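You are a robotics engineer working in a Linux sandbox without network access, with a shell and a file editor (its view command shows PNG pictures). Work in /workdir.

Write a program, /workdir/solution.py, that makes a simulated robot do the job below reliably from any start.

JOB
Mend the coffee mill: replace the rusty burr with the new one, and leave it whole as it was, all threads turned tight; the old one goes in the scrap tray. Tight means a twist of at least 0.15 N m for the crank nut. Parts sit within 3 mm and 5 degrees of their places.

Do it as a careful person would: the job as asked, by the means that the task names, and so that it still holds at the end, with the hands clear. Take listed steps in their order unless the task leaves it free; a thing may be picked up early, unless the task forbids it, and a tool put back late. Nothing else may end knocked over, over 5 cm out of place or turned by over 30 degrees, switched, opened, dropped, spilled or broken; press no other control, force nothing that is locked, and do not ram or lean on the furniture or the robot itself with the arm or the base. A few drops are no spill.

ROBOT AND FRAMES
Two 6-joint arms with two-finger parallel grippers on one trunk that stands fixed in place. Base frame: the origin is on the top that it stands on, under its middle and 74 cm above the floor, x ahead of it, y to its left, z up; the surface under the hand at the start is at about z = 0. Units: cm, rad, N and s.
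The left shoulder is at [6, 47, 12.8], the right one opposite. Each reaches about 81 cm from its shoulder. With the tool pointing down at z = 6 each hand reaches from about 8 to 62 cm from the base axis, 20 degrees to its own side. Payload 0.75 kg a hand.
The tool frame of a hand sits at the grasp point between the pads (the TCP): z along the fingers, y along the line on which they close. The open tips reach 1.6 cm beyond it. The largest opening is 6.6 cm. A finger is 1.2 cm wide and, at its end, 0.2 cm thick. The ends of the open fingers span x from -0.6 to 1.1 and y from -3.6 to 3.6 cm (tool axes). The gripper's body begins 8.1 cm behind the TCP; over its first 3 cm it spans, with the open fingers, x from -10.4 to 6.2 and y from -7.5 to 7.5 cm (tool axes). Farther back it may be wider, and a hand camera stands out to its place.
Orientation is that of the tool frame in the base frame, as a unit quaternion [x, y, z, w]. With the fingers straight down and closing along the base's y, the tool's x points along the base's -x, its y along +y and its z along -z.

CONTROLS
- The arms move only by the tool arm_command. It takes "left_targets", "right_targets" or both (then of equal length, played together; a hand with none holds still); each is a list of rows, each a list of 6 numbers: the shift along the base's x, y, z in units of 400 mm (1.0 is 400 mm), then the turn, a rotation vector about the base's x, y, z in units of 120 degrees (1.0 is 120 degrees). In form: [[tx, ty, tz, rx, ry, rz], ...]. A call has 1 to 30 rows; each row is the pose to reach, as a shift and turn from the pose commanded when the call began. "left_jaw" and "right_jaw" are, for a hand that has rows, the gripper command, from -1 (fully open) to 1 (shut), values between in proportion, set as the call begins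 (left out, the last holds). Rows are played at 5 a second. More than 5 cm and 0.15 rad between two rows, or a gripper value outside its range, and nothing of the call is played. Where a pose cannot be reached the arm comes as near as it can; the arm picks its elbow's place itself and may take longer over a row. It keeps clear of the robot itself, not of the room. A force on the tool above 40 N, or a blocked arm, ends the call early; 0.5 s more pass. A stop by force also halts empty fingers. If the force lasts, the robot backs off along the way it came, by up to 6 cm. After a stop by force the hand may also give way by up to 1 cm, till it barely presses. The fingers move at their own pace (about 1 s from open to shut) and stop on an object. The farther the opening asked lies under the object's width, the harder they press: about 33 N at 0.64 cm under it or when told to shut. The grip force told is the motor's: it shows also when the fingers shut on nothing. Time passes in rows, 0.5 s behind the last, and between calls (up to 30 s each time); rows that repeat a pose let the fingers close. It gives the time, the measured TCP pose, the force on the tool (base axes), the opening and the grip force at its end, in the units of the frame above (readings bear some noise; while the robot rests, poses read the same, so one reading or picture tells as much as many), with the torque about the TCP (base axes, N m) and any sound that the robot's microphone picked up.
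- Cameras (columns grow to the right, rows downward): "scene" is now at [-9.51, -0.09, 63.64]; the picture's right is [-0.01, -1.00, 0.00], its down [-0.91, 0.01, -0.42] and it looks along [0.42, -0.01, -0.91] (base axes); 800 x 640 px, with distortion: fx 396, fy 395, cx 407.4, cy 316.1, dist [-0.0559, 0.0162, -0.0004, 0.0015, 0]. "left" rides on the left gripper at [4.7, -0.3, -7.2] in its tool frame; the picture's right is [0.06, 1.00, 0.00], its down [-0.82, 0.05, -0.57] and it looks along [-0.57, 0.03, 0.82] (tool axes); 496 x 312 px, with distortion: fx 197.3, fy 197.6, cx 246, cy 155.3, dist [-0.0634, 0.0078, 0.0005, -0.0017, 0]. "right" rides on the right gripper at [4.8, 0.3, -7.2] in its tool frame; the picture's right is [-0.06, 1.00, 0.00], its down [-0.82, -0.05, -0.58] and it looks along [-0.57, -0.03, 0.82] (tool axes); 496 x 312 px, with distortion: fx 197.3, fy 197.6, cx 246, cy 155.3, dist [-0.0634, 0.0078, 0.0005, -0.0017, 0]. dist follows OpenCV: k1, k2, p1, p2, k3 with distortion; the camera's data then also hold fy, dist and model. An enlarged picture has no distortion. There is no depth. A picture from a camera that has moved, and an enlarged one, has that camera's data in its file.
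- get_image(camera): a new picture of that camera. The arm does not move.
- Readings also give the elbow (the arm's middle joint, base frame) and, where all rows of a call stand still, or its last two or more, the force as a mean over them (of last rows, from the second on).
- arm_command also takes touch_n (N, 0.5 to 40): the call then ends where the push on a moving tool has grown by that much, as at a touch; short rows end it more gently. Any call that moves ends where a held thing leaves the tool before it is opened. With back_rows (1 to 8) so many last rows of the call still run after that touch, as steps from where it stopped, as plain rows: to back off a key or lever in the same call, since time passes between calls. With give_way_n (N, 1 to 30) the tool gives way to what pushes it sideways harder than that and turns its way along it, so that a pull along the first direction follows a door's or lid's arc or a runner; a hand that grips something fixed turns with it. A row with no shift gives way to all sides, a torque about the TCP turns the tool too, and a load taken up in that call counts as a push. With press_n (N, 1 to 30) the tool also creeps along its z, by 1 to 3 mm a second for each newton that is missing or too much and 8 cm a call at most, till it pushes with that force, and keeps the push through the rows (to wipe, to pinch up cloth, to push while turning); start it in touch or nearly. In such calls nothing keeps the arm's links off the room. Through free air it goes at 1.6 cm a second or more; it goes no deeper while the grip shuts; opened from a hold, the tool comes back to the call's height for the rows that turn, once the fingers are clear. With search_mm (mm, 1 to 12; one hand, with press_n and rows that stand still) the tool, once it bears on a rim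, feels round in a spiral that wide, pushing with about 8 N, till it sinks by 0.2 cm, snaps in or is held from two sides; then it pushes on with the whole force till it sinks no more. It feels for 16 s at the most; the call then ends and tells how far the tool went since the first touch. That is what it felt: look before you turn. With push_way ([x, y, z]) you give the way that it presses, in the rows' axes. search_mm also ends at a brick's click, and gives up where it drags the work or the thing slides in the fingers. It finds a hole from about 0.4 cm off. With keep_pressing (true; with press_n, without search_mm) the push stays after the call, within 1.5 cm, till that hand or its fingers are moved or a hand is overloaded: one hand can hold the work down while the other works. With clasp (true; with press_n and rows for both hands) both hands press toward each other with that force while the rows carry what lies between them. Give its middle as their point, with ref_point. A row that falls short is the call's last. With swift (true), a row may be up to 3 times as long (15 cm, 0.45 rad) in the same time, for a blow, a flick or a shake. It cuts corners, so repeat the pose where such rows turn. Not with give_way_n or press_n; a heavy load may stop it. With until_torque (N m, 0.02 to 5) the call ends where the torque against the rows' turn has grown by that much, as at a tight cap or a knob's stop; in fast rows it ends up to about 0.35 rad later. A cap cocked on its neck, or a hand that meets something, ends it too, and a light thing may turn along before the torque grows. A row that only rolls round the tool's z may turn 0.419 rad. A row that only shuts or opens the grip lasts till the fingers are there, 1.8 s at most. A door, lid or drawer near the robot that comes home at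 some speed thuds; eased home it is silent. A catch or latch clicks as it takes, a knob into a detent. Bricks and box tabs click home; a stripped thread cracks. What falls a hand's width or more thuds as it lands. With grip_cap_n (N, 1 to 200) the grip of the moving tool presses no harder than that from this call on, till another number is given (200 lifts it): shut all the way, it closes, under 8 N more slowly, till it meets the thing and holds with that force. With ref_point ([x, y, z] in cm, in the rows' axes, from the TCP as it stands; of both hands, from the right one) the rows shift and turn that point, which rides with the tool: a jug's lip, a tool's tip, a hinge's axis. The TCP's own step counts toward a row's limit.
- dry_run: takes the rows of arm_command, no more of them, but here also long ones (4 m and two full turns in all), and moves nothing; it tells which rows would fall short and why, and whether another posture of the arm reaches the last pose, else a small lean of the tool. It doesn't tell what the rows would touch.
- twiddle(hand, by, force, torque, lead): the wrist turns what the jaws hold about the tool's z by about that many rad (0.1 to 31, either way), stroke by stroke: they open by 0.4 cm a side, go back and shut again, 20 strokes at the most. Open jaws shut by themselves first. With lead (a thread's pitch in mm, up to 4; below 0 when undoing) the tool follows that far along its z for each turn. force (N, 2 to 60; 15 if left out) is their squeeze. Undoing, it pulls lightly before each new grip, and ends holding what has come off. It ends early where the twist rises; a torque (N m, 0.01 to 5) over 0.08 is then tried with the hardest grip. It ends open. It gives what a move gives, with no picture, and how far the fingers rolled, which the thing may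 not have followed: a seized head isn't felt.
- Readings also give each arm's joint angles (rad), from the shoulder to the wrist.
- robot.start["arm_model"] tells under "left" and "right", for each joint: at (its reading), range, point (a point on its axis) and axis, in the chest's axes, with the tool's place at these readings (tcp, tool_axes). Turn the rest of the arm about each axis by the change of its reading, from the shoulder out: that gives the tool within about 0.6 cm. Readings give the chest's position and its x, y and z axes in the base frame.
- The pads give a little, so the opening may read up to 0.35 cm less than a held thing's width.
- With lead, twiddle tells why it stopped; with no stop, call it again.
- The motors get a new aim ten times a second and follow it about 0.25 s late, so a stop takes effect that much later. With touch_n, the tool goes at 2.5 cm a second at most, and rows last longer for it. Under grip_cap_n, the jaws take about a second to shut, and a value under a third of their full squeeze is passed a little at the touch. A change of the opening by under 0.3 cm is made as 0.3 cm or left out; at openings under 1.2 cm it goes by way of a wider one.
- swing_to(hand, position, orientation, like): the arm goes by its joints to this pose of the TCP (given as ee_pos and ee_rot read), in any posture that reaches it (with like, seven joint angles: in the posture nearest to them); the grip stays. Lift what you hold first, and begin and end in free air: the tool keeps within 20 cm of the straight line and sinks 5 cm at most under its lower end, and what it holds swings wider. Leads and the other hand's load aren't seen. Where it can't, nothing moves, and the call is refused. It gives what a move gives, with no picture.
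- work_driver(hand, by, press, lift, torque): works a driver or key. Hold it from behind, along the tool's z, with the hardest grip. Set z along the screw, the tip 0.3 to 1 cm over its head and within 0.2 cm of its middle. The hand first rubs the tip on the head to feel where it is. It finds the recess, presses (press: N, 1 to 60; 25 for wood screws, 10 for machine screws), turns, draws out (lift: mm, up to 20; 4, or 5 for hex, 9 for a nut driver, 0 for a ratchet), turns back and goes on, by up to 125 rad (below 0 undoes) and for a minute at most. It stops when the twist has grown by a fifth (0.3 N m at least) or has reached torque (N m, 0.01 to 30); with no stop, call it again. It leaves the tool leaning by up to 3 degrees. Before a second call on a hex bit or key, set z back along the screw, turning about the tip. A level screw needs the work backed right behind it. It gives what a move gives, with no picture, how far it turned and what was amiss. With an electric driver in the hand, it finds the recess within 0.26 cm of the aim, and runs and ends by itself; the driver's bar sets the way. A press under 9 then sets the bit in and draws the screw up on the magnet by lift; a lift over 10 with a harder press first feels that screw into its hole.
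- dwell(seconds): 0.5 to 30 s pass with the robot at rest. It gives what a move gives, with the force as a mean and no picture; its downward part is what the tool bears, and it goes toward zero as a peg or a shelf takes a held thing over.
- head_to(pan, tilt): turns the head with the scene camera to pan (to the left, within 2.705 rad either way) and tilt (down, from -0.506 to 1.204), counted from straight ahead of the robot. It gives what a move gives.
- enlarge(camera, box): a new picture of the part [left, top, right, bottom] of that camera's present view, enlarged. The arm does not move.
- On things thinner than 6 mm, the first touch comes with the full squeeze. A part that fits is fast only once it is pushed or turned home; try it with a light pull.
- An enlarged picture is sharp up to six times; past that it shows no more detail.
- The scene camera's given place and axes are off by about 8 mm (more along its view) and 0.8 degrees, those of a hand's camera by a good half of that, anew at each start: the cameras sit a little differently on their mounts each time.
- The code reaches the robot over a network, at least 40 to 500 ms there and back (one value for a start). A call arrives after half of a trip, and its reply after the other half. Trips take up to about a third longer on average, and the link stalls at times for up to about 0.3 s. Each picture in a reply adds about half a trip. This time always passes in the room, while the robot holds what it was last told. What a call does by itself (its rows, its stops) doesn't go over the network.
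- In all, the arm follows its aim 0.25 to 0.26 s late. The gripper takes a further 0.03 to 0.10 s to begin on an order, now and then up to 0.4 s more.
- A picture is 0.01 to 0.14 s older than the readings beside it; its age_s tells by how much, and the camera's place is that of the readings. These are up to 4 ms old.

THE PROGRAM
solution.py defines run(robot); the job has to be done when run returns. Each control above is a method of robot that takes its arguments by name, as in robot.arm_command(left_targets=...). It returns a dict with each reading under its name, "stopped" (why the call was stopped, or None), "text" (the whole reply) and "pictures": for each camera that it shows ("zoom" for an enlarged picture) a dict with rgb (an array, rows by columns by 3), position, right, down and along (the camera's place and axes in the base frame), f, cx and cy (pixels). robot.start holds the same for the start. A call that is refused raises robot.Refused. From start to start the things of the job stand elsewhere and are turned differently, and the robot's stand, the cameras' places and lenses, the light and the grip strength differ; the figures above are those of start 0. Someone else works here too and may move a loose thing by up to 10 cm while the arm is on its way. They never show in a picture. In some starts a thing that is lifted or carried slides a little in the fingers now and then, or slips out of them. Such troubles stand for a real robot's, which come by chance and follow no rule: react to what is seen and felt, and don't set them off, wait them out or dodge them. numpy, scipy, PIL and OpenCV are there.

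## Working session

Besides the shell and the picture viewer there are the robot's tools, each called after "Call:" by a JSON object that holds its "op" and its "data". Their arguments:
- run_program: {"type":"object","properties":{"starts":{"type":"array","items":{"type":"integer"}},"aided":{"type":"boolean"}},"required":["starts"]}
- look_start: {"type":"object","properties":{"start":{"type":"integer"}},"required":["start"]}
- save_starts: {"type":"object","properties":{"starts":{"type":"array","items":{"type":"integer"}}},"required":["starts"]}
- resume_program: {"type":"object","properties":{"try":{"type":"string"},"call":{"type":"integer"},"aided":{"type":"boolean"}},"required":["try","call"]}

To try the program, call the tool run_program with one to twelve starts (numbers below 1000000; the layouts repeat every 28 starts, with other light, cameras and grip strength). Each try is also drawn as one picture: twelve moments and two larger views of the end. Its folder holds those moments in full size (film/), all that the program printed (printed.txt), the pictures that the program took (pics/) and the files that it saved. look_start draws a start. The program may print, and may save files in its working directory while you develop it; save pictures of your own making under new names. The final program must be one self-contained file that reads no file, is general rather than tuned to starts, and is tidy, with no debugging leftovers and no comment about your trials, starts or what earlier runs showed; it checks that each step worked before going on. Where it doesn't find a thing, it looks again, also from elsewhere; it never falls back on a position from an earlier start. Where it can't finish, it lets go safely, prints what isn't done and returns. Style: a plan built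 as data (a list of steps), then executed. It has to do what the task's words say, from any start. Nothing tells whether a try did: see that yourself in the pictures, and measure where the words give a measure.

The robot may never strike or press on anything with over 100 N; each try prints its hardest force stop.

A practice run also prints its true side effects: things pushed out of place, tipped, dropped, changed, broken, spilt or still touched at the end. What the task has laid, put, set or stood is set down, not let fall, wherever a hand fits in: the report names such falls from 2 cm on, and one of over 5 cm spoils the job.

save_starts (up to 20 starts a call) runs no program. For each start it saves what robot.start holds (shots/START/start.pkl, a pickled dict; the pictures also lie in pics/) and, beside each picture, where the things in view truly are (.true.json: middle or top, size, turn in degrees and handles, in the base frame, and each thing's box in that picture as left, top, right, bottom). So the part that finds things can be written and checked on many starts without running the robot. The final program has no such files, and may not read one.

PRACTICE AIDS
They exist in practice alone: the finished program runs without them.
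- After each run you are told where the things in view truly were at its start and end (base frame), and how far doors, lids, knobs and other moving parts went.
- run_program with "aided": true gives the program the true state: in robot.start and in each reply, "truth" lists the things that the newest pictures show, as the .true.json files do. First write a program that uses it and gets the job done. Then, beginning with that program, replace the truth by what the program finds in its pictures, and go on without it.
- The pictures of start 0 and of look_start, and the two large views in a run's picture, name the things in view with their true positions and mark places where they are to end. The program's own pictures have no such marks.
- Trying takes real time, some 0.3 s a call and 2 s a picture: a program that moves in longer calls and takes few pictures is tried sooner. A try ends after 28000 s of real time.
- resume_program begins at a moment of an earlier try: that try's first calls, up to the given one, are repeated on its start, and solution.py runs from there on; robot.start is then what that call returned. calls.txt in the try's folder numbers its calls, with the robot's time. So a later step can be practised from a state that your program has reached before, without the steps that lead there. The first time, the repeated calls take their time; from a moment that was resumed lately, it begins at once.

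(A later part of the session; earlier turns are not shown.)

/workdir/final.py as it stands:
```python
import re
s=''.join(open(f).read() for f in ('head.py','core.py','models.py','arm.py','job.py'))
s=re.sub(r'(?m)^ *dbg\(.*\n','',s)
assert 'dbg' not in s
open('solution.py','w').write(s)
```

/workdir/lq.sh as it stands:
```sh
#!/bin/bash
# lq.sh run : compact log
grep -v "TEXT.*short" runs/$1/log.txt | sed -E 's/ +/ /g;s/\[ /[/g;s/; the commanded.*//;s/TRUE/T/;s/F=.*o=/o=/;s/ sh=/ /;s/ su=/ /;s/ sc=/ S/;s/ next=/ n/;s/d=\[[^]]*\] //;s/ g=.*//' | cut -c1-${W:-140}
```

```bash
cd /workdir && sed -n 1,400p job.py
```

```text
# ---------------------------------------------------------------- the job

PLAN = [
    ("survey", "new burr"),
    ("unscrew", "nut"),
    ("park", "nut"),
    ("park", "crank"),
    ("park", "ring"),
    ("park", "sleeve"),
    ("park", "hopper"),
    ("scrap", "rusty burr"),
    ("install", "new burr"),
    ("install", "hopper"),
    ("install", "sleeve"),
    ("install", "ring"),
    ("install", "crank"),
    ("install", "nut"),
    ("tighten", "nut"),
    ("finish", "rusty burr"),
]

PITCH = 0.12
THREAD = 0.75
STROKE = np.radians(240)
TIGHT = 0.15
CRANK_GRIP = np.radians(67.5)
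CRANK_DRAG = np.radians(2)
TURNS = np.radians([0, 45, -45, 90, -90, 135, -135, 180])
LEANS = (0, 0.4, -0.4, -0.7)

# A way to grip or to put down: lay is how the tool will be turned when the part is put down again.
Option = namedtuple("Option", "cost tool width lay")


def backed(tool, distance):
    return tool @ rigid((0, 0, -distance))


def top_tool(part, place, yaw, tilt=0.0):
    """The tool's pose for gripping a part that stands at this place."""
    return placed(place[:3, 3] + (0, 0, part.grip - 1), yaw) @ rigid(turn=(0, tilt, 0)) @ DOWN @ rigid((-0.15, 0, -1))


def top_grips(hand, part, place):
    """The ways to grip a part that stands at this place, the plain ones first; the others lean the tool."""
    if part.crank:
        yaws = [(yaw_of(place) + way * hand.side * CRANK_GRIP, 1 + way) for way in (-1, 1)]
    else:
        step = np.pi / 3 if part.name == "hopper" else np.pi / 6
        first = yaw_of(place) if part.period else 0
        yaws = [(yaw, 0.5 * abs(yaw)) for yaw in wrap(first + np.arange(0, 6.2, step))]
    return [Option(cost + 9 * abs(tilt), top_tool(part, place, yaw, tilt), part.width, rigid(turn=(0, tilt, 0)) @ DOWN if tilt else DOWN)
            for tilt in LEANS for yaw, cost in yaws]


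def leaning_tool(part, frame, lean, width):
    """The tool's pose with the pads round the frame's origin, and the tips clear of what the part lies on."""
    tool = frame @ rigid(turn=(0, lean, 0)) @ DOWN @ rigid((-0.3, 0, -0.85))
    floor = max(carry(part.place, part.hull)[:, 2].min(), 0)
    return raised(tool, max(floor + 0.1 - carry(tool, [(0.3, y, 1.6) for y in (-width / 2 - 0.8, width / 2 + 0.8)])[:, 2].min(), 0))


def righting_grips(part):
    """The ways to grip a fallen part with the tool leaning one way, to put it down leaning the other."""
    y, z, width = part.fall[2:]
    axis, point, options = part.place[:3, 2], carry(part.place, (0, y, z)), []
    lean, heading = np.arccos(axis[2]), np.arctan2(axis[1], axis[0])
    turns = TURNS if lean > 2.5 and not part.crank else [0]
    more = 0.33 * (lean > 2.5 and part.crank)
    swings = [(heading + turn, 0, 0.6, -0.88 - more) for turn in turns] + [(heading + np.pi, 1, -0.85, 0.6 + more)]
    for (yaw, cost, first, last), share in product(swings, (1, 0.65, 0.3)):
        first, cost = share * first, cost + 3 * (1 - share) + 0.1 * abs(wrap(yaw))
        lay = rigid(turn=(0, np.clip(last, first - lean, first + lean), 0)) @ DOWN
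        options.append(Option(cost, leaning_tool(part, placed(point, yaw), first, width), width, lay))
    return options


def shifting_grips(part):
    """The ways to grip a part that lies in a tight place, only to carry it into the open as it lies."""
    axis, options = part.place[:2, 2], []
    heading = np.arctan2(axis[1], axis[0]) if tilt_of(part.place) > 0.5 else 0
    for (y, corners), turn, tilt in product(part.bodies, TURNS, LEANS):
        body = carry(part.place, solid(y, [(z, radius) for z, radius in corners if radius < 2.3]))
        frame = placed(body.mean(axis=0), heading + turn)
        across = carry(inv(frame), body)[:, 1]
        width = np.ptp(across)
        tool = leaning_tool(part, frame @ rigid((0, across.min() + width / 2, 0)), tilt, width)
        fingers = grid((0.6, 0.6), (0.6, 0.2), (2.5, 0.5))[:, None] + [(0.3, side * (width / 2 + 1), -0.9) for side in (-1, 1)]
        if not part.contains(carry(inv(part.place) @ tool, fingers)).any():
            options.append(Option(5 + 2 * abs(tilt) + 0.5 * width, tool, width, rigid(turn=(0, tilt, 0)) @ DOWN))
    return options


class Bench:
    """The hands, the mill and its parts, and the ways of finding where they are."""

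    def __init__(self, robot):
        self.robot, self.parts = robot, make_parts()
        self.stack = [self.parts[name] for name in ("rusty burr", "hopper", "sleeve", "ring", "crank", "nut")]
        self.hands = Hand(robot, "left"), Hand(robot, "right")
        self.worker, self.scene_mill, self.first_scene, self.work_top = self.hands[1], np.eye(4), None, None
        self.rise, self.resets, self.news = 0.0, 0, np.zeros(MAP.shape[:2])

    def other(self, hand):
        return self.hands[hand is self.hands[0]]

    def nearer(self, point):
        return self.hands[int(point[1] < 2.5)]

    def on_mill(self, name):
        return self.parts[name] in self.stack

    def rest(self, *hands):
        """Takes empty hands out of the way."""
        for hand in hands:
            goal = upright((24, 33 * hand.side, 27))
            if np.linalg.norm(gap(hand.pose, goal) * (1, 1, 1, 10, 10, 10)) > 2.5:
                hand.travel(goal)

    # ---- the scene

    def scene(self, box=None):
        if box is None:
            return Shot(self.robot.get_image(camera="scene")["pictures"]["scene"])
        return Shot(self.robot.enlarge(camera="scene", box=box)["pictures"]["zoom"], self.first_scene.top)

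    def aligned(self, shot, hand):
        """A scene picture, shifted so that the mill stands in it where this hand has seen it."""
        shot = copy.copy(shot)
        shot.pose, shot.clear = rigid(hand.mill[:3, 3] - self.scene_mill[:3, 3]) @ shot.pose, shot.clear.copy()
        return shot

    def scene_tile(self, point, reach):
        """An enlarged scene picture of the work top round a point."""
        whole = self.first_scene
        uv = whole.project(carry(inv(whole.pose), grid((reach, reach), (reach, reach), (0, 1)) + point))
        box = np.clip(np.r_[uv.min(axis=0), uv.max(axis=0)].round(), 0, np.tile(whole.size, 2))
        return self.aligned(self.scene(box.tolist()), self.worker)

    def seek(self, find, what):
        """Finds something in a scene picture without the hands in it, turning the head where need be."""
        self.rest(*self.hands)
        pan, tilt = self.robot.start["head pan, tilt"]
        found = find(self.scene())
        for turn in (0.35, -0.35):
            if found is None:
                self.robot.head_to(pan=pan + turn, tilt=tilt)
                found = find(self.scene())
                self.robot.head_to(pan=pan, tilt=tilt)
        if found is None:
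            raise Mishap(f"the {what} is not to be seen")
        return found

    def seek_mill(self):
        """Tells the hands where the scene camera sees the mill, if that is a new place."""
        mill = self.seek(lambda shot: mill_in_scene(shot, self.on_mill("hopper")), "mill")
        dbg("scene mill", mill[:3, 3], np.degrees(yaw_of(mill)))
        if np.linalg.norm(gap(mill, self.scene_mill) * (1, 1, 1, 0, 0, 10)) > 1.5:
            for hand in self.hands:
                hand.expect(rigid(hand.mill[:3, 3] - self.scene_mill[:3, 3]) @ mill)
            self.scene_mill, self.worker = mill, self.nearer(mill[:2, 3])

    def map_work_top(self):
        """Keeps a picture of the scene as it is at first, and the cells on which a part can lie."""
        self.first_scene = self.scene()
        self.work_top = largest_patch(bare_cells(self.first_scene, False, False)) & (np.linalg.norm(MAP, axis=-1) > 5)
        for hand in self.hands:
            self.work_top &= np.linalg.norm(MAP - hand.shoulder[:2], axis=-1) > 9

    def solids(self, hand, skip):
        """Points round each thing whose place is known, but for one part."""
        solids = [carry(hand.mill, points) for points in (MILL_FOOT, MILL_BODY, SPINDLE)]
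        for part in self.parts.values():
            place = hand.mill @ placed((0, 0, part.seat), part.home_yaw or 0) if part in self.stack else part.place
            if part is not skip and place is not None:
                solids.append(carry(place, part.hull))
        return solids

    def masked(self, shot, solids, margin):
        for points in solids:
            wider = points[:, None] + grid((margin, margin), (margin, margin), (0, 1))
            shot.cover(carry(inv(shot.pose), wider.reshape(-1, 3)))
        return shot

    def relief(self, hand, skip, fresh=False):
        """How high things stand on each cell of the map, but for one part. What is not bare is taken for a tray."""
        solids = self.solids(hand, skip)
        first = self.masked(self.aligned(self.first_scene, hand), solids, 0.6)
        bare = bare_cells(first, True, False)
        if fresh:
            bare = bare_cells(self.masked(self.aligned(self.scene(), hand), solids, 0.6), bare, bare)
        rims = 1.6 + widened(is_red(top_view(first, 1.0)) * top_view(first, 1.0, first.clear), 1.0)
        heights = np.float32(np.where(bare, 0, np.where(distance_transform_edt(~bare) * CELL < 2.2, rims, 0.4)))
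        heights[0] = 40
        for points in sorted(solids, key=lambda points: points[:, 2].max()):
            cv2.fillConvexPoly(heights, cv2.convexHull(np.column_stack(cells_of(points)[::-1])), points[:, 2].max())
        return heights

    def choose(self, hand, part, options):
        """The cheapest option that keeps the hand clear of things and is in its reach, or None."""
        heights = widened(self.relief(hand, part), 0.4)
        points = np.array([[carry(backed(each.tool, back), hand_points(min(each.width + 1.6, 6.6))) for each in options] for back in (0, 3, 5.5)])
        costs = [each.cost for each in options] + 4 * overlap(heights, points[0])
        clear = overlap(heights * (heights > 5), points).max(axis=0) < 1.5
        for index in [i for i in np.argsort(costs) if clear[i]][:24]:
            tool = options[index].tool
            if hand.reaches([*hand.route(backed(tool, 5.5)), backed(tool, 2.5), backed(tool, -0.7)]):
                dbg("choose", hand.name, tool[:3, 3], np.degrees([hand.yaw(tool), tilt_of(tool)]), options[index].cost, costs[index], min(costs))
                return options[index]
        dbg("choose none", hand.name, clear.sum())
        return None

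    # ---- the mill

    def mill_outline(self, mill):
        curves = body_outline(mill, self.on_mill("hopper"))
        if self.on_mill("hopper"):
            curves += [c.weighed(0.4) for c in rim(mill @ rigid((0, 0, PLATE_Z)))]
        if not self.on_mill("nut"):
            curves += tip_outline(mill)
        elif self.rise == 0:
            curves += nut_outline(mill @ rigid((0, 0, self.parts["nut"].seat)))[:3]
        return curves

    def glance(self, hand, margin=1.2, least=0.62):
        """Looks at the mill from where the hand is; gives the picture if the mill is in it."""
        shot = hand.look(carry(hand.mill, MILL_FOOT + MILL_BODY + SPINDLE), margin)
        if hand.part:
            shot.cover(carry(inv(hand.mount) @ hand.hold, hand.part.hull))
        seen = hand.sight(shot, self.mill_outline, 0.62, False) or hand.sight(shot, self.mill_outline, least, True)
        return shot if seen else None

    def sight(self, hand, margin=1.2):
        shot = self.glance(hand, margin) or self.glance(hand, margin + 4, 0.48)
        if shot is None:
            raise Mishap("the mill is not where it was")
        return shot

    def view_mill(self, hand, yaw, height, **options):
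        """Goes over the mill and looks at it, once more if it has been moved."""
        self.rest(self.other(hand))
        for _ in range(3):
            was = hand.mill
            hand.travel(hand.mill @ upright((0, 0, height), yaw) @ rigid((1.5, 0, 0)), **options)
            shot = self.sight(hand)
            if np.linalg.norm(gap(hand.mill, was)[:2]) < 1.5:
                break
        return shot

    def inspect(self, hand, part, shot, play=0.25):
        """The part's pose in the mill's frame, from this picture of the mill or else from other sides."""
        low = part.seat + self.rise * (part.name == "nut") - play
        high = TIP_Z if part.tumbled else low + 2 * play
        lean = 0.05 if part.crank else 0.01
        for yaw in (None, -hand.side * 0.8, hand.side * 0.5):
            if yaw is not None:
                shot = self.view_mill(hand, yaw, 23)
            guess = inv(shot.pose) @ hand.mill @ placed((0, 0, (low + high) / 2), part.home_yaw or 0)
            fit = find_part(shot, part, guess, (0.1, 0.1, (high - low) / 2), [0.05, 0.05, 0.3, lean, lean, 0.1], np.pi)
            if fit and fit.share > (0.5 if part.tumbled else 0.4):
                part.tumbled = False
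                return inv(hand.mill) @ shot.pose @ fit.pose
        part.tumbled = True
        self.search(part)
        self.stack.remove(part)
        raise Mishap(f"the {part.name} is not on the spindle")

    def crank_turn(self, hand):
        """How the crank stands in the mill's frame while the nut clamps it."""
        for yaw in (-0.6, 0.0, 0.9):
            shot = self.view_mill(hand, yaw, 24.5, opening=6.6)
            fit = find_clamped_crank(shot, inv(shot.pose) @ raised(hand.mill, self.parts["crank"].seat))
            dbg("crank", fit.share, fit.support, np.degrees(yaw_of(inv(hand.mill) @ shot.pose @ fit.pose)), tru("crank"))
            if fit.share > 0.45 and fit.support > 18:
                return yaw_of(inv(hand.mill) @ shot.pose @ fit.pose)
        raise Mishap("the crank is not to be seen")

    # ---- loose parts

    def spot(self, shot, hand, part, point, reach):
        """The best fit of a loose part within reach of a point, with its place; or None."""
        fits, higher = [], [points for points in self.solids(hand, part) + part.decoys if points[:, 2].max() > point[2] + 0.5]
        for fit in find_loose(self.masked(shot, higher, 0.1), part, point, reach):
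            fit.place = shot.pose @ fit.pose
            cell = cells_of(carry(fit.place, part.hull.mean(axis=0)))
            fit.score += part.tumbled * (self.news[cell] - 0.15)
            fits += [fit] * bool(fit.score > 0.55 and self.work_top[cell])
        return max(fits, key=lambda fit: fit.score, default=None)

    def see(self, hand, part, reach):
        """Looks with the hand round the part's place, and corrects that; tells whether the part was seen."""
        middle = part.middle()
        fit = self.spot(hand.look(carry(part.place, part.hull), reach), hand, part, middle, reach + 2.3 * part.crank + part.tumbled)
        if fit:
            part.place, part.fall = fit.place, fit.fall
        return fit is not None

    def new_things(self, part):
        """Up to three points of the top where something lies that was not there at first; fits there count for more."""
        first = self.aligned(self.first_scene, self.worker)
        now = self.masked(self.aligned(self.scene(), self.worker), self.solids(self.worker, part) + part.decoys, 0.8)
        colours = top_view(first, 1)
        arms = cv2.erode(np.uint8((light(colours) < 0.35) & (np.abs(warmth(colours)) < 0.2)), np.ones((4, 4)))
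        gain = (detail(now) - 1.3 * detail(first) - 0.004) * (1 - widened(arms, 3)) * self.work_top
        self.news = 0.29 * ramp(widened(gain, 1.5), 0.008, 0.025)
        cells = np.insert(MAP.reshape(-1, 2), 2, 0, axis=1)
        dbg("new", [(*cells[i, :2].round().tolist(), round(float(gain.ravel()[i]), 4)) for i in peaks(cells, gain.ravel(), 6, 5)])
        return cells[peaks(cells, gain.ravel(), 6, 3)]

    def search(self, part):
        """Looks for a part where something new lies, then all over the top, then with the hands on and round the mill."""
        def from_above(point, reach):
            return self.spot(self.scene_tile(point, reach + 2), self.worker, part, point, reach)

        def on_plate(hand, yaw):
            self.view_mill(hand, yaw, 25, opening=6.6)
            point = raised(hand.mill, PLATE_Z)[:3, 3]
            return self.spot(hand.look(np.array([point]), 9), hand, part, point, 6.5)

        def from_hand(hand, x, yaw):
            tool = hand.mill @ upright((x, 10 * hand.side, 21), yaw)
            point = carry(tool, (-5, 0, 21))
            self.rest(self.other(hand))
            hand.travel(tool, opening=6.6)
            return self.spot(hand.look(np.array([point]), 15), hand, part, point, 13)

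        self.rest(*self.hands)
        best = None
        for looks in ((from_above(point, 4 + 1.2 * part.hull[:, 0].max()) for point in self.new_things(part)),
                      (from_above((x, y, 0), 15) for x in (34, 8) for y in (-41, -14, 14, 41)),
                      (from_hand(hand, x, -hand.side * yaw) for hand in self.hands for x, yaw in ((9.5, 1.57), (3, 0))),
                      (on_plate(self.worker, -self.worker.side * yaw) for yaw in (0, 1.57) if part.tumbled)):
            for fit in filter(None, looks):
                best = fit if best is None or fit.score > best.score else best
                if best.score > 0.8 + 0.14 * part.tumbled:
                    break
            if best and best.score > 0.68:
                break
        if best is None:
            part.decoys = []
            raise Mishap(f"the {part.name} is not to be seen")
        part.place, part.fall = best.place, best.fall

    def locate(self, hand, part):
        """Brings the open hand over a loose part and finds how it lies; tells whether it is in reach."""
        for _ in range(6):
            if part.place is None:
                self.search(part)
            middle = part.middle()
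            place = placed(middle) if part.fall else placed((*part.place[:2, 3], middle[2]), yaw_of(part.place))
            options = top_grips(hand, part, raised(place, 2 * part.tumbled))
            over = self.choose(hand, part, options + [each._replace(cost=each.cost + 9, tool=raised(each.tool, 5)) for each in options])
            if over is None:
                return False
            self.rest(self.other(hand))
            hand.travel(backed(over.tool, 5.5), opening=6.6 if part.tumbled else part.width + 1.6)
            if self.see(hand, part, 3):
                if np.linalg.norm(part.middle() - middle) < 1.5:
                    return True
                continue
            hand.go(raised(hand.pose, np.clip(hand.ceiling(hand.pose) - hand.pose[2, 3] - 1, 0, 8)))
            if not self.see(hand, part, 13):
                part.decoys += [carry(part.place, part.hull)] * part.tumbled
                part.place, part.tumbled = None, True
        raise Mishap(f"the {part.name} is not to be found")


class Handler(Bench):
    """Takes parts, puts them down and threads them on the spindle."""

    def check_hold(self, hand):
        """Finds how the part sits in the fingers; tells whether it is seen to hang upright."""
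        part = hand.part
        if not hand.holds():
            raise Mishap(f"the {part.name} is not in the fingers")
        if hand.lay is not DOWN:
            return False
        shot = hand.look(carry(hand.pose @ hand.hold, part.hull), 0.6)
        for reach, lean in (((0.5, 0.5, 0.36), 0.025), ((0.9, 0.3, 0.84), 0.1)):
            fit = find_part(shot, part, inv(hand.mount) @ hand.hold, reach, [0.3, 0.3, 0.2, lean, lean, 0.1], 8 * lean)
            if fit and fit.share > 0.4:
                hand.hold = hand.mount @ fit.pose
                return hand.hold[2, 2] < -0.97
        return False

    def grip(self, hand, part, option):
        """Comes at a part along the fingers and takes hold."""
        hand.go(backed(option.tool, 2), opening=min(option.width + 1.6, 6.6))
        hand.settle(backed(option.tool, 2), 0.12)
        hand.lower(option.tool, 0.7)
        dbg("at", hand, option.tool)
        before, part.tumbled = hand.pose, True
        if np.linalg.norm(gap(option.tool, before)[:3]) > 0.6:
            raise Mishap(f"the fingers do not get round the {part.name}")
        hand.jaws(0, grip_cap_n=200)
        dbg("shut", hand)
        if abs(hand.opening - option.width) > (0.3 if option.lay is DOWN else 0.4 * option.width):
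            raise Mishap(f"the fingers missed the {part.name}")
```

```bash
cd /workdir && sed -n 400,800p job.py; cat x5.py
```

```text
            raise Mishap(f"the fingers missed the {part.name}")
        place = part.place if part.period or part.fall else placed(part.place[:3, 3], hand.yaw(before))
        hand.part, hand.hold, hand.width, hand.lay = part, inv(before) @ place, hand.opening, option.lay
        hand.hold[1, 3] *= option.lay is not DOWN
        part.place, part.fall, part.tumbled, part.decoys = None, None, False, []

    def let_go(self, hand):
        hand.jaws(min(hand.width + 1.6, 6.6))
        hand.part = None

    def grip_on_spindle(self, hand, part, seat):
        """Takes hold of a part that was seen at this pose in the mill's frame; gives the tool's pose."""
        z = max(seat[2, 3] - 0.35, part.seat + self.rise * (part.name == "nut"))
        part.place, part.fall = hand.mill @ placed((0, 0, z), yaw_of(seat)), None
        yaw = yaw_of(part.place) - hand.side * CRANK_GRIP if part.crank else wrap(yaw_of(part.place), part.period) if part.period else 0
        tool = top_tool(part, part.place, yaw)
        self.grip(hand, part, Option(0, tool, part.width, DOWN))
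        self.stack.remove(part)
        return tool

    def take_off(self, hand, part):
        """Lifts the uppermost part off the spindle."""
        shot = self.view_mill(hand, -hand.side * CRANK_GRIP * part.crank, 22.5, opening=part.width + 1.6)
        seat = self.inspect(hand, part, shot)
        if part.home_yaw is None:
            part.home_yaw = yaw_of(seat)
        tool = self.grip_on_spindle(hand, part, seat)
        hand.go(raised(tool, TIP_Z + 1.8 + part.grip - tool[2, 3]), pace=0.9)
        self.check_hold(hand)
        if part.name == "nut" and not self.glance(hand):
            hand.go(tool, pace=0.3)
            self.let_go(hand)
            self.stack.append(part)
            self.rise -= 0.2
            raise Mishap("the nut is still on its thread")

    def aim_anew(self, hand, part, option):
        """The same grip, shifted by what the hand sees once it leans and points that way."""
        hand.travel(backed(option.tool, 5.5), opening=6.6)
        place, fall, point = part.place, part.fall, carry(option.tool, (0.3, 0, 0.85))
        if self.see(hand, part, 1.5) and part.fall == fall and place[:3, 2] @ part.place[:3, 2] > 0.9:
            held = carry(inv(place), point) * (part.crank, part.crank, 1)
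            shift = (carry(part.place, held) - carry(place, held)) * (1, 1, fall is None)
            dbg("anew", shift)
            if np.linalg.norm(shift) < 1.2:
                part.place = rigid(shift) @ place
                return option._replace(tool=rigid(shift) @ option.tool)
        part.place, part.fall = place, fall
        return option

    def pick(self, hand, part):
        """Picks a part up, first standing it up in the open if need be; tells whether it was in reach."""
        if part in self.stack:
            if hand is not self.worker and hand.ceiling(hand.mill) < 24.5:
                return False
            self.take_off(hand, part)
            return True
        for _ in range(8):
            if not self.locate(hand, part):
                return False
            option = self.choose(hand, part, (righting_grips(part) if part.fall else top_grips(hand, part, part.place)) + shifting_grips(part))
            if option is None:
                return False
            if part.fall or np.linalg.norm(gap(backed(option.tool, 5.5), hand.pose)[3:]) > 0.3:
                option = self.aim_anew(hand, part, option)
            self.grip(hand, part, option)
            hand.go(backed(hand.pose, 3), pace=1.0)
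            if self.check_hold(hand):
                return True
            self.put_aside(hand)
        raise Mishap(f"the {part.name} does not come to sit well in the fingers")

    def take(self, hand, part):
        """Gets a part into this hand, passed on by the other one if it is out of reach."""
        other = self.other(hand)
        if self.pick(hand, part):
            return
        if self.pick(other, part):
            self.put_aside(other, shared=True)
            part.place = rigid(hand.mill[:3, 3] - other.mill[:3, 3]) @ part.place
            self.rest(other)
            if self.pick(hand, part):
                return
        if part not in self.stack:
            part.place, part.decoys = None, [*part.decoys, carry(part.place, part.hull)]
        raise Mishap(f"the {part.name} is out of reach")

    def resting_tool(self, hand):
        """The tool's pose, at no yaw, that rests the held part on a level top at the origin."""
        attitude = hand.lay @ hand.hold
        if attitude[2, 2] > 0.97:
            attitude = placed((0, 0, 0), yaw_of(attitude))
        tool = attitude @ inv(hand.hold)
        hull = carry(attitude, hand.part.hull)
        lowest = min(hull[:, 2].min(), carry(tool, hand_points(hand.width + 1.6))[:, 2].min())
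        return rigid(-np.r_[hull.mean(axis=0)[:2], lowest]) @ tool

    def put_aside(self, hand, shared=False):
        """Puts the held part down where it has room, near the mill; shared: within reach of both hands."""
        heights = self.relief(hand, hand.part, fresh=True)
        margins = [(widened(heights, margin), weight) for margin, weight in ((0.8, 12), (1.6, 3), (2.8, 0.6))]
        cells = np.insert(MAP[::2, ::2].reshape(-1, 2), 2, 0, axis=1)
        away = np.linalg.norm(cells - hand.mill[:3, 3], axis=1)
        cost = away + 3 * np.maximum(14.5 - away, 0) + 12 * (np.abs(cells[:, 1]) < 10) * (not shared)
        cost += 1.5 * np.maximum(22 - np.linalg.norm(cells, axis=1), 0) + np.maximum(9 - cells[:, 0], 0)
        fit = (np.linalg.norm(cells, axis=1) > 14) & (cells[:, 0] > 5)
        for arm in self.hands if shared else [hand]:
            reach = np.linalg.norm(cells[:, :2] - arm.shoulder[:2], axis=1)
            cost += 3 * np.maximum(reach - 52, 0) + 2 * np.maximum(24 - reach, 0)
            fit &= reach < 55.5
        cells, cost, options = cells[fit], cost[fit], []
        for turn in TURNS:
            tool = placed((0, 0, 0), turn) @ self.resting_tool(hand)
            hull = carry(tool @ hand.hold, hand.part.hull[::2])
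            points = np.vstack([hull * (1, 1, 0), (0, 0, 0), carry(tool, hand_points(hand.width + 1.6))])
            total = cost + sum(weight * overlap(wide, cells[:, None] + points) for wide, weight in margins)
            total += (4 if hand.lay is DOWN else 0.5) * abs(turn)
            options += [Option(total[i], rigid(cells[i]) @ tool, hand.width, None) for i in peaks(cells, 1 / total, 5, 2)]
        self.set_down(hand, options)

    def set_down(self, hand, options):
        """Lowers the held part to the best of these places, lets go and looks whether it stands there."""
        part, option = hand.part, self.choose(hand, hand.part, options)
        if option is None:
            raise Mishap(f"there is no room for the {part.name}")
        place = option.tool @ hand.hold
        hand.travel(raised(option.tool, 2.5))
        sure = self.check_hold(hand)
        goal = place @ inv(hand.hold)
        hand.go(raised(goal, 0.8), pace=1.0, rest=False)
        hand.go(raised(goal, -0.3), pace=0.3)
        dbg("down", hand, goal)
        self.let_go(hand)
        part.place, part.tumbled, hand.trim = place, not sure, hand.trim * sure
        hand.go(backed(goal, 5.5), pace=1.5)
        if sure and not self.see(hand, part, 2):
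            part.tumbled = True

    def thread_on(self, hand):
        """Lowers the held part over the spindle, down to its seat."""
        part, yaw = hand.part, yaw_of(DOWN @ hand.hold)
        if part.period and part.home_yaw is not None:
            yaw += wrap(part.home_yaw + CRANK_DRAG * part.crank - yaw, part.period)
        lean = CRANK_LEAN if part.crank else np.eye(4)
        seat = part.seat + THREAD * (part.name == "nut")

        def over(z):
            return hand.mill @ placed((0, 0, z), yaw) @ inv(hand.hold @ lean)

        hand.travel(over(TIP_Z + 2.2) @ rigid((0, 8 * hand.side, 0) if part.name == "hopper" else (-2.2, 0, 0)))
        if not self.check_hold(hand):
            raise Mishap(f"the {part.name} sits badly in the fingers")
        self.sight(hand)
        hand.go(over(TIP_Z + 2.2), over(TIP_Z + 0.7))
        for _ in range(3):
            goal = over(TIP_Z + 0.7)
            hand.settle(goal, 0.05)
            self.check_hold(hand)
            if np.linalg.norm(gap(over(TIP_Z + 0.7), goal)[:2]) < 0.06:
                break
        dbg("over", hand, over(TIP_Z + 0.7))
        for depth, enough in ((0.8, 0.55), (1.2, 0.45)):
            hand.go(over(TIP_Z - depth), pace=0.25)
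            self.check_hold(hand)
            foot = inv(hand.mill) @ hand.pose @ hand.hold @ lean
            dbg("in", hand, over(TIP_Z - depth))
            dbg("foot", foot[:3, 3], np.degrees(foot[:2, 2]))
            if foot[2, 3] < max(TIP_Z - enough, seat + 0.2):
                break
        else:
            raise Mishap(f"the {part.name} does not go over the spindle")
        if part.name != "nut":
            hand.go(over(seat - 0.25), pace=0.5)
            dbg("seat", hand, over(seat))
        self.let_go(hand)
        self.stack.append(part)

    def check_seat(self, hand, part):
        """Sees that the part sits at its height on the spindle, and turns it to how it stood before."""
        for _ in range(4):
            if np.linalg.norm(gap(hand.pose, hand.mill)[:2]) < 2.5:
                hand.go(raised(hand.pose, 21.5 - hand.pose[2, 3]), pace=2.0)
                shot = self.sight(hand)
            else:
                shot = self.view_mill(hand, -hand.side * CRANK_GRIP * part.crank, 22.5)
            seat, wrong = self.inspect(hand, part, shot, 0.6), 0.0
            if part.period and part.home_yaw is not None:
                wrong = wrap(yaw_of(seat) - part.home_yaw - CRANK_DRAG * part.crank, part.period)
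            dbg("sits", seat[2, 3] - part.seat, np.degrees(wrong))
            if seat[2, 3] < part.seat + 0.35 and abs(wrong) < (0.03 if part.crank else 0.05):
                return
            tool = self.grip_on_spindle(hand, part, seat)
            tool[2, 3] = part.seat + part.grip
            hand.go(tool @ rigid(turn=(0, 0, wrong)), pace=0.4)
            self.let_go(hand)
            self.stack.append(part)
        raise Mishap(f"the {part.name} does not sit well")

    def recover(self):
        """After a mishap: gets the hands into free air, puts down what they hold, and looks for the mill anew."""
        for hand in self.hands:
            hand.trim = np.zeros(6)
            hand.sync()
            part, at_spindle = hand.part, np.linalg.norm(gap(hand.pose, hand.mill)[:2]) < 2.5
            if part and not hand.holds():
                hand.part, part.tumbled = None, True
                if at_spindle:
                    self.stack.append(part)
                    self.rise -= 0.1 * (part.name == "nut")
            if not hand.part:
                hand.jaws(min(max(hand.opening + 1, 3.4), 6.6))
            if at_spindle:
                hand.go(raised(hand.pose, max(0, TIP_Z + 1.8 + (part.grip if part else 2) - hand.pose[2, 3])), pace=0.9)
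        for hand in self.hands:
            if hand.part:
                self.put_aside(hand)
        self.seek_mill()


class Job(Handler):
    """The steps of the plan. Each can be begun again after a mishap."""

    def survey(self, burr):
        """Each hand looks at the mill from several sides; then the new burr is found."""
        self.seek_mill()
        self.map_work_top()
        helper = self.other(self.worker)
        for yaw in (1.5, 0.5):
            helper.travel(helper.mill @ upright((0, 7 * helper.side, 23), -helper.side * yaw))
            self.sight(helper, 5)
        for yaw, height in ((0, 25), (0, 22), (1.5, 23)):
            self.view_mill(self.worker, -self.worker.side * yaw, height)
        self.parts["crank"].home_yaw, burr.home_yaw = self.crank_turn(self.worker), 0.0
        self.search(burr)
        if not self.locate(self.nearer(burr.middle()), burr):
            burr.decoys.append(carry(burr.place, burr.hull))
            raise Mishap("the new burr is out of reach")

    def nut_height(self, hand, nut, shot):
        """How far over its seat the nut is seen to be."""
        height = self.inspect(hand, nut, shot)[2, 3] - nut.seat
        dbg("nut", height, self.rise)
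        return height

    def stroke(self, hand, nut, way, **options):
        """Takes hold of the nut and turns it that way (1 undoes); tells whether it ran free to the end."""
        yaw = -hand.side * np.radians(40) - way * STROKE / 2
        if np.linalg.norm(hand.pose[:3, 3] - carry(hand.mill, (0, 0, nut.seat + nut.grip))) > 2:
            shot = self.view_mill(hand, yaw, 22, opening=4.2)
        else:
            hand.roll(yaw - hand.yaw(hand.pose), pace=0.4)
            shot = self.sight(hand)
        self.rise += 0.3 * (self.nut_height(hand, nut, shot) - self.rise)
        goal = upright(carry(hand.mill, (0, 0, nut.seat + self.rise + nut.grip)), yaw)
        if np.linalg.norm(gap(goal, hand.pose)[:3]) > 1:
            hand.go(raised(goal, 2), goal, pace=1.0)
        hand.settle(goal, 0.1)
        self.clasp(hand, nut, 20)
        height = hand.pose[2, 3]
        free = hand.roll(way * STROKE, rise=0.08 * way - 0.17, **options)
        dbg("turned", hand)
        if hand.pose[2, 3] > height + 0.22:
            hand.lower(raised(hand.pose, height - hand.pose[2, 3]), 0.3)
            dbg("lowered", hand)
        hand.jaws(4.2)
        self.rise += way * PITCH * STROKE / (2 * np.pi) * free
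        return free

    def clasp(self, hand, nut, force):
        hand.jaws(0, grip_cap_n=force)
        dbg("shut", hand)
        if abs(hand.opening - nut.width) > 0.3:
            raise Mishap("the fingers missed the nut")

    def pull_tight(self, hand, nut):
        """Creeps on with the hardest grip; gives the twist reached beyond the wrist's friction."""
        def creep():
            hand.roll(-0.04)
            return hand.last[hand.name + "_torque"][2]

        hand.roll(-hand.side * np.radians(10) - hand.yaw(hand.pose), pace=0.4)
        hand.settle(upright(carry(hand.mill, (0, 0, nut.seat + nut.grip)), hand.yaw(hand.pose)), 0.1)
        friction = np.mean([creep() for _ in range(6)][2:])
        self.clasp(hand, nut, 200)
        readings, best = [friction], 0.0
        for _ in range(24):
            readings.append(creep())
            twist = np.mean(readings[-2:]) - friction
            best = max(best, twist)
            if best > 1.7 * TIGHT or (best > 1.3 * TIGHT and twist < best - 0.08):
                break
        dbg("twist", friction, best, np.array(readings), hand.opening)
        hand.jaws(4.2)
        return best

    def unscrew(self, nut):
        for _ in range(18):
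            if nut not in self.stack or self.rise >= THREAD + 0.07:
                self.rise = THREAD
                return
            self.stroke(self.worker, nut, 1)
        raise Mishap("the nut does not come up")

    def park(self, part):
        if part.name == "nut" and self.rise < THREAD:
            self.unscrew(part)
        self.take(self.worker, part)
        self.put_aside(self.worker)

    def scrap(self, part):
        """Stands the part in the scrap tray, until it is seen there."""
        for _ in range(4):
            middle, filled = self.seek(tray_in_scene, "scrap tray")
            dbg("tray", middle, filled)
            if filled and part not in self.stack:
                return
            hand = self.nearer(middle)
            self.take(hand, part)
            middle = middle + hand.mill[:3, 3] - self.scene_mill[:3, 3]
            self.set_down(hand, [Option(abs(turn), placed(middle, turn) @ self.resting_tool(hand), hand.width, None) for turn in TURNS])
        raise Mishap(f"the {part.name} is not in the scrap tray")

    def install(self, part):
        if part not in self.stack:
            self.take(self.worker, part)
            self.thread_on(self.worker)
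        if part.name == "nut":
            self.rise = THREAD
            self.nut_height(self.worker, part, self.view_mill(self.worker, 0, 22))
        else:
            self.check_seat(self.worker, part)

    def tighten(self, nut):
        """Turns the nut down and tight; begins anew if the crank has been dragged from its place."""
        hand, crank = self.worker, self.parts["crank"]
        if nut not in self.stack:
            self.check_seat(hand, crank)
            self.install(nut)
        for _ in range(20):
            free = self.stroke(hand, nut, -1, pace=0.2, until_torque=0.17)
            if (not free or self.rise < -0.15) and self.pull_tight(hand, nut) > 1.3 * TIGHT:
                break
        else:
            raise Mishap("the nut does not come tight")
        hand.go(raised(hand.pose, 3))
        if self.nut_height(hand, nut, self.sight(hand)) > 0.3:
            raise Mishap("the nut binds before it is down")
        self.rise = 0.0
        if abs(wrap(self.crank_turn(hand) - crank.home_yaw)) > np.radians(4):
            self.resets += 1
            if self.resets > 2:
                raise Mishap("the crank does not point as it did")
            self.park(nut)
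            self.tighten(nut)

    def finish(self, burr):
        """Sees that the old burr is still in the tray, and takes the hands away."""
        self.scrap(burr)
        self.rest(*self.hands)

    def attempt(self, *actions):
        """Tells whether the actions went through without a mishap."""
        try:
            for action in actions:
                action()
            return True
        except (Mishap, self.robot.Refused) as mishap:
            print("mishap:", mishap)
            dbg("MISHAP", mishap)
            return False

    def do(self, step, name):
        def action():
            getattr(self, step)(self.parts[name])

        return self.attempt(action) or any(self.attempt(self.recover, action) for _ in range(6))

    def give_up(self):
        """Puts down what is held, by touch if it finds no better way, and takes the hands away."""
        self.attempt(self.recover)
        for hand in self.hands:
            if hand.part:
                self.attempt(lambda: hand.go(raised(hand.pose, 1.7 - hand.pose[2, 3]), pace=0.5, touch_n=12))
                self.attempt(lambda: self.let_go(hand))
            self.attempt(lambda: self.rest(hand))


def run(robot):
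    job = Job(robot)
    for index, (step, name) in enumerate(PLAN):
        if not job.do(step, name):
            job.give_up()
            print("not done:", "; ".join(f"{step} ({name})" for step, name in PLAN[index:]))
            return
    print("done")

_do=Job.do
def do(s,step,name):
    if not getattr(D,'fresh',0):
        D.fresh=1
        for h in s.hands: h.note(s.robot.r.start);h.part=None
        p=s.parts[name];p.place=p.fall=None;p.tumbled=True
        if p in s.stack: s.stack.remove(p)
        s.recover()
    return _do(s,step,name)
Job.do=do
_put=Handler.put_aside
def put_aside(s,hand,shared=False):
    D.puts=getattr(D,'puts',0)+1
    if D.puts>3: raise RuntimeError('enough')
    _put(s,hand,shared)
Handler.put_aside=put_aside
_search=Bench.search
def search(s,part):
    D.searches=getattr(D,'searches',0)+1
    if D.searches>3: raise RuntimeError('enough')
    _search(s,part)
Bench.search=search
```

Call:
{"op": "resume_program", "data": {"try": "035_start53", "call": 439, "aided": true}}

```text
start 53: the program ran to its end; ended at 667 s after 68 calls; force stops 0; side effects: burr setter was dropped, not set down; burr crank was dropped, not set down; burr nut was dropped, not set down; picture: runs/042_start53/film.png
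truly, at the start (base frame, cm): coffee mill middle [14.5, -5.0, 8.6], turned 90.0 degrees; new burr middle [18.4, -32.6, 1.9], turned -175.0 degrees; bean hopper middle [14.5, -5.0, 10.1], turned 90.0 degrees; setting ring middle [14.5, -5.0, 14.0], turned 90.0 degrees; mill crank middle [14.5, -2.8, 16.0], turned 90.0 degrees; crank nut middle [14.5, -5.0, 16.7], turned 90.0 degrees; rusty burr middle [14.5, -5.0, 8.8], turned 90.0 degrees; scrap tray top [17.9, 27.6, 0.4], turned 69.0 degrees; scrap tray middle [17.9, 27.6, 1.3], turned 69.0 degrees; spares tray middle [22.5, -32.2, 0.8], turned 88.0 degrees
truly, at the end (base frame, cm): coffee mill middle [14.5, -5.0, 8.6], turned 90.0 degrees; new burr middle [18.4, -32.7, 1.9], turned -174.0 degrees; bean hopper middle [14.5, -5.1, 10.1], turned 90.0 degrees; spacer sleeve middle [14.5, -5.1, 12.6], turned 90.0 degrees; setting ring middle [9.0, -20.5, 0.5], turned 30.0 degrees; mill crank middle [17.1, -19.1, 1.5], turned 21.0 degrees; crank nut middle [28.1, -10.2, 0.9], turned 111.0 degrees; rusty burr middle [14.5, -5.0, 8.8], turned 90.0 degrees; scrap tray top [17.9, 27.6, 0.4], turned 69.0 degrees; spares tray middle [22.5, -32.4, 0.8], turned 88.0 degrees; scrap tray middle [17.9, 27.6, 1.3], turned 69.0 degrees; coffee mill leaflet middle [-21.6, 5.8, 13.3], turned 106.0 degrees
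```

```bash
cd /workdir && ls runs | tail -5 && cat runs/042_start53/printed.txt | tail -10; ./lq.sh 042_start53 | head -70
```

```text
038_start52
039_start52
040_start52
041_start52
042_start53
STEP 4 park ring call=427 t=0 pics=80
 scene mill [14.38 -4.94 0. ] 1.02
 new [(14.0, -14.0, 0.0055), (20.0, -40.0, 0.0025)]
 p83 s loose ring r6 0.40 S0.79 up [15.09 -12.56 0.02] y-8 T [12.5, -11.0, 7.8] y90 t0 z7.3
 p84 s loose ring r6 0.18 S0.18 up [15.61 -34.58 -0.04] y-4 T [12.5, -11.0, 7.8] y90 t0 z7.3
 p85 s loose ring r15 0.24 S0.24 up [22.19 -32.11 0.01] y-12 T [12.5, -11.0, 7.8] y90 t0 z7.3
 p86 s loose ring r15 0.18 S0.19 up [45.91 -9.79 0. ] y-1 T [12.5, -11.0, 7.8] y90 t0 z7.3
 p87 s loose ring r15 0.18 S0.18 up [44.54 21.87 0.04] y-0 T [12.5, -11.0, 7.8] y90 t0 z7.3
 p88 s loose ring r15 0.25 S0.20 up [31.97 55.74 0.04] y-2 T [12.5, -11.0, 7.8] y90 t0 z7.3
 p89 s loose ring r15 0.28 S0.29 up [16.46 -26.95 -0. ] y-7 T [12.5, -11.0, 7.8] y90 t0 z7.3
 p90 s loose ring r15 0.26 S0.27 up [16.3 -25.94 0.01] y-5 T [12.5, -11.0, 7.8] y90 t0 z7.3
 p91 s loose ring r15 0.30 S0.22 up [13.72 26.92 0.01] y1 T [12.5, -11.0, 7.8] y90 t0 z7.3
 p92 s loose ring r15 0.29 S0.23 up [13.75 26.9 -0.01] y3 T [12.5, -11.0, 7.8] y90 t0 z7.3
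 p93 l loose ring r13 0.26 S0.26 up [27.31 -8.29 -0.02] y-10 T [12.5, -11.0, 7.8] y90 t0 z7.3
 p94 l loose ring NONE T [12.5, -11.0, 7.8] y90 t0 z7.3
 p95 r loose ring r13 0.19 S0.19 up [21.92 -19.13 -0. ] y4 T [12.5, -11.0, 7.8] y90 t0 z7.3
 p96 r loose ring r13 0.30 S0.32 up [17.65 -26.6 0. ] y-17 T [12.5, -11.0, 7.8] y90 t0 z7.3
 p97 mill r 0.80 162 at=[14.78 -5.1 0. ] 0.5 T [14.5, -5.0, 8.6] y90 t0 z0.0
 p98 r loose ring r6 0.85 S1.11 up [12.82 -11.07 7.25] y0 T [12.5, -11.0, 7.8] y90 t0 z7.3
 choose right [12.89 -10.94 10.99] [60.41 0. ] 0.53 2.99 1.04
 p99 r loose ring r4 0.72 S0.85 up [12.71 -11.12 7.4 ] y0 T [12.5, -11.0, 7.8] y90 t0 z7.3
 choose right [12.59 -11.34 9.1 ] [60.42 22.92] 4.13 4.13 4.13
 p100 r loose ring r2 0.70 S0.70 up [12.69 -11.1 7.3 ] y1 T [12.5, -11.0, 7.8] y90 t0 z7.3
 anew [-0.02 0.03 -0.1 ]
 at r c466 t=629 p=[12.6 -11.28 9.02] err=[0.03 0.03 0.02 0.25 -0.02 -0.13] o=5.39
 shut r c467 t=630 p=[12.56 -11.26 9.03] yaw=60 o=3.68
 choose right [8.99 -20.01 1.72] [-0.03 23.16] 16.3 16.3 16.3
 down r c473 t=641 p=[8.85 -19.85 1.76] err=[-0.14 0.16 0.04 0.26 0.18 0.27] o=3.68
 choose right [9.35 -20. 3.72] [0.13 0. ] 0.0 0.0 0.0
 p102 r loose ring r4 0.87 S1.21 up [9.08 -19.88 0.11] y0 T [8.9, -19.7, 0.5] y30 t0 z0.0
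 choose right [9.23 -19.88 1.83] [0.3 0. ] 0.0 0.0 0.0
 at r c483 t=654 p=[9.23 -19.83 1.78] err=[0. 0.05 -0.05 0.18 -0.05 -0.05] o=5.39
 shut r c484 t=655 p=[9.28 -19.84 1.78] yaw=0 o=3.68
 p103 held ring 0.77 80 [0.14 -0.01 1.77] [-0.3 0.4 -179.9] T [8.9, -19.9, 3.5] y30 t0 z3.0
 choose right [9.33 -20.8 1.77] [-0. 0.47] 16.66 16.66 16.66
 p105 held ring 0.79 83 [0.13 -0.01 1.77] [-0.2 0.4 -179.9] T [9.0, -20.6, 3.2] y29 t1 z2.6
 down r c492 t=664 p=[9.29 -20.63 1.75] err=[-0.04 0.18 -0.01 0.2 -0.1 0.01] o=3.68
 p106 r loose ring r2 0.84 S1.18 up [9.2 -20.62 0.09] y-0 T [9.0, -20.5, 0.5] y30 t0 z0.0
END call=495 t=666 pics=106 [-0.04 0.15 0.12 -1.38 0.94 1.31] [0.6 0.71 -0.3 -2.71 -0.2 3.15]
```

View /workdir/runs/042_start53/film.png

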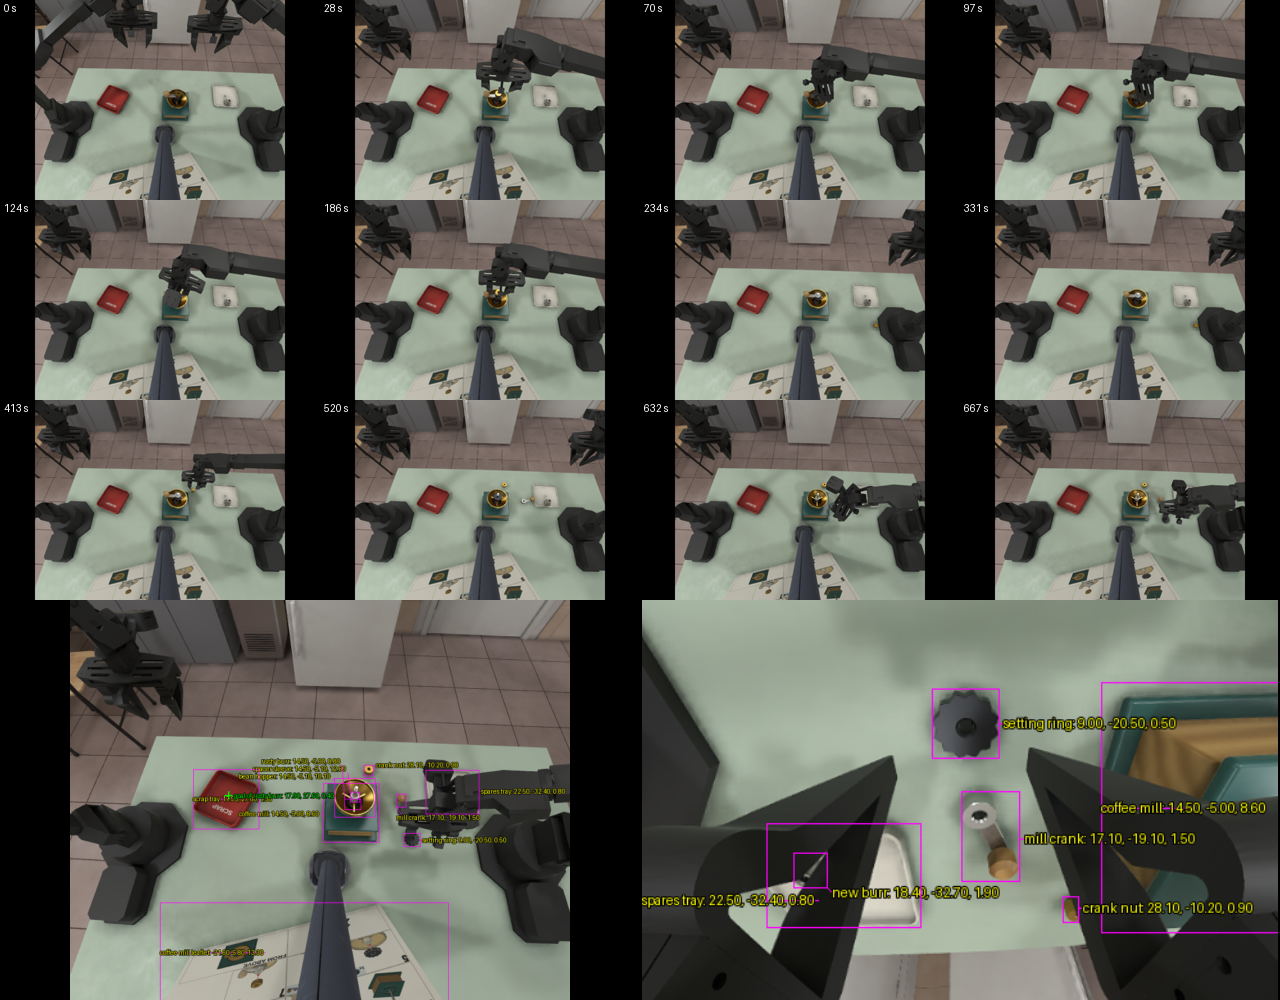

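```bash
cd /workdir && python final.py && python -c "import solution" && wc solution.py && awk '{ if (length($0)>130) print FILENAME": "FNR": "length($0) }' solution.py; python -m pyflakes solution.py 2>&1 | head; grep -n "open(\|pickle\|truth\|tru(" solution.py; cp solution.py cand_043.py
```

```text
 1844 10979 89037 solution.py
solution.py: 121: 136
solution.py: 315: 132
solution.py: 317: 132
solution.py: 387: 131
solution.py: 477: 132
solution.py: 671: 149
solution.py: 1125: 137
solution.py: 1133: 132
solution.py: 1274: 146
solution.py: 1362: 132
solution.py: 1420: 136
solution.py: 1478: 136
solution.py: 1523: 143
solution.py: 1770: 136
python3.13: No module named pyflakes
```

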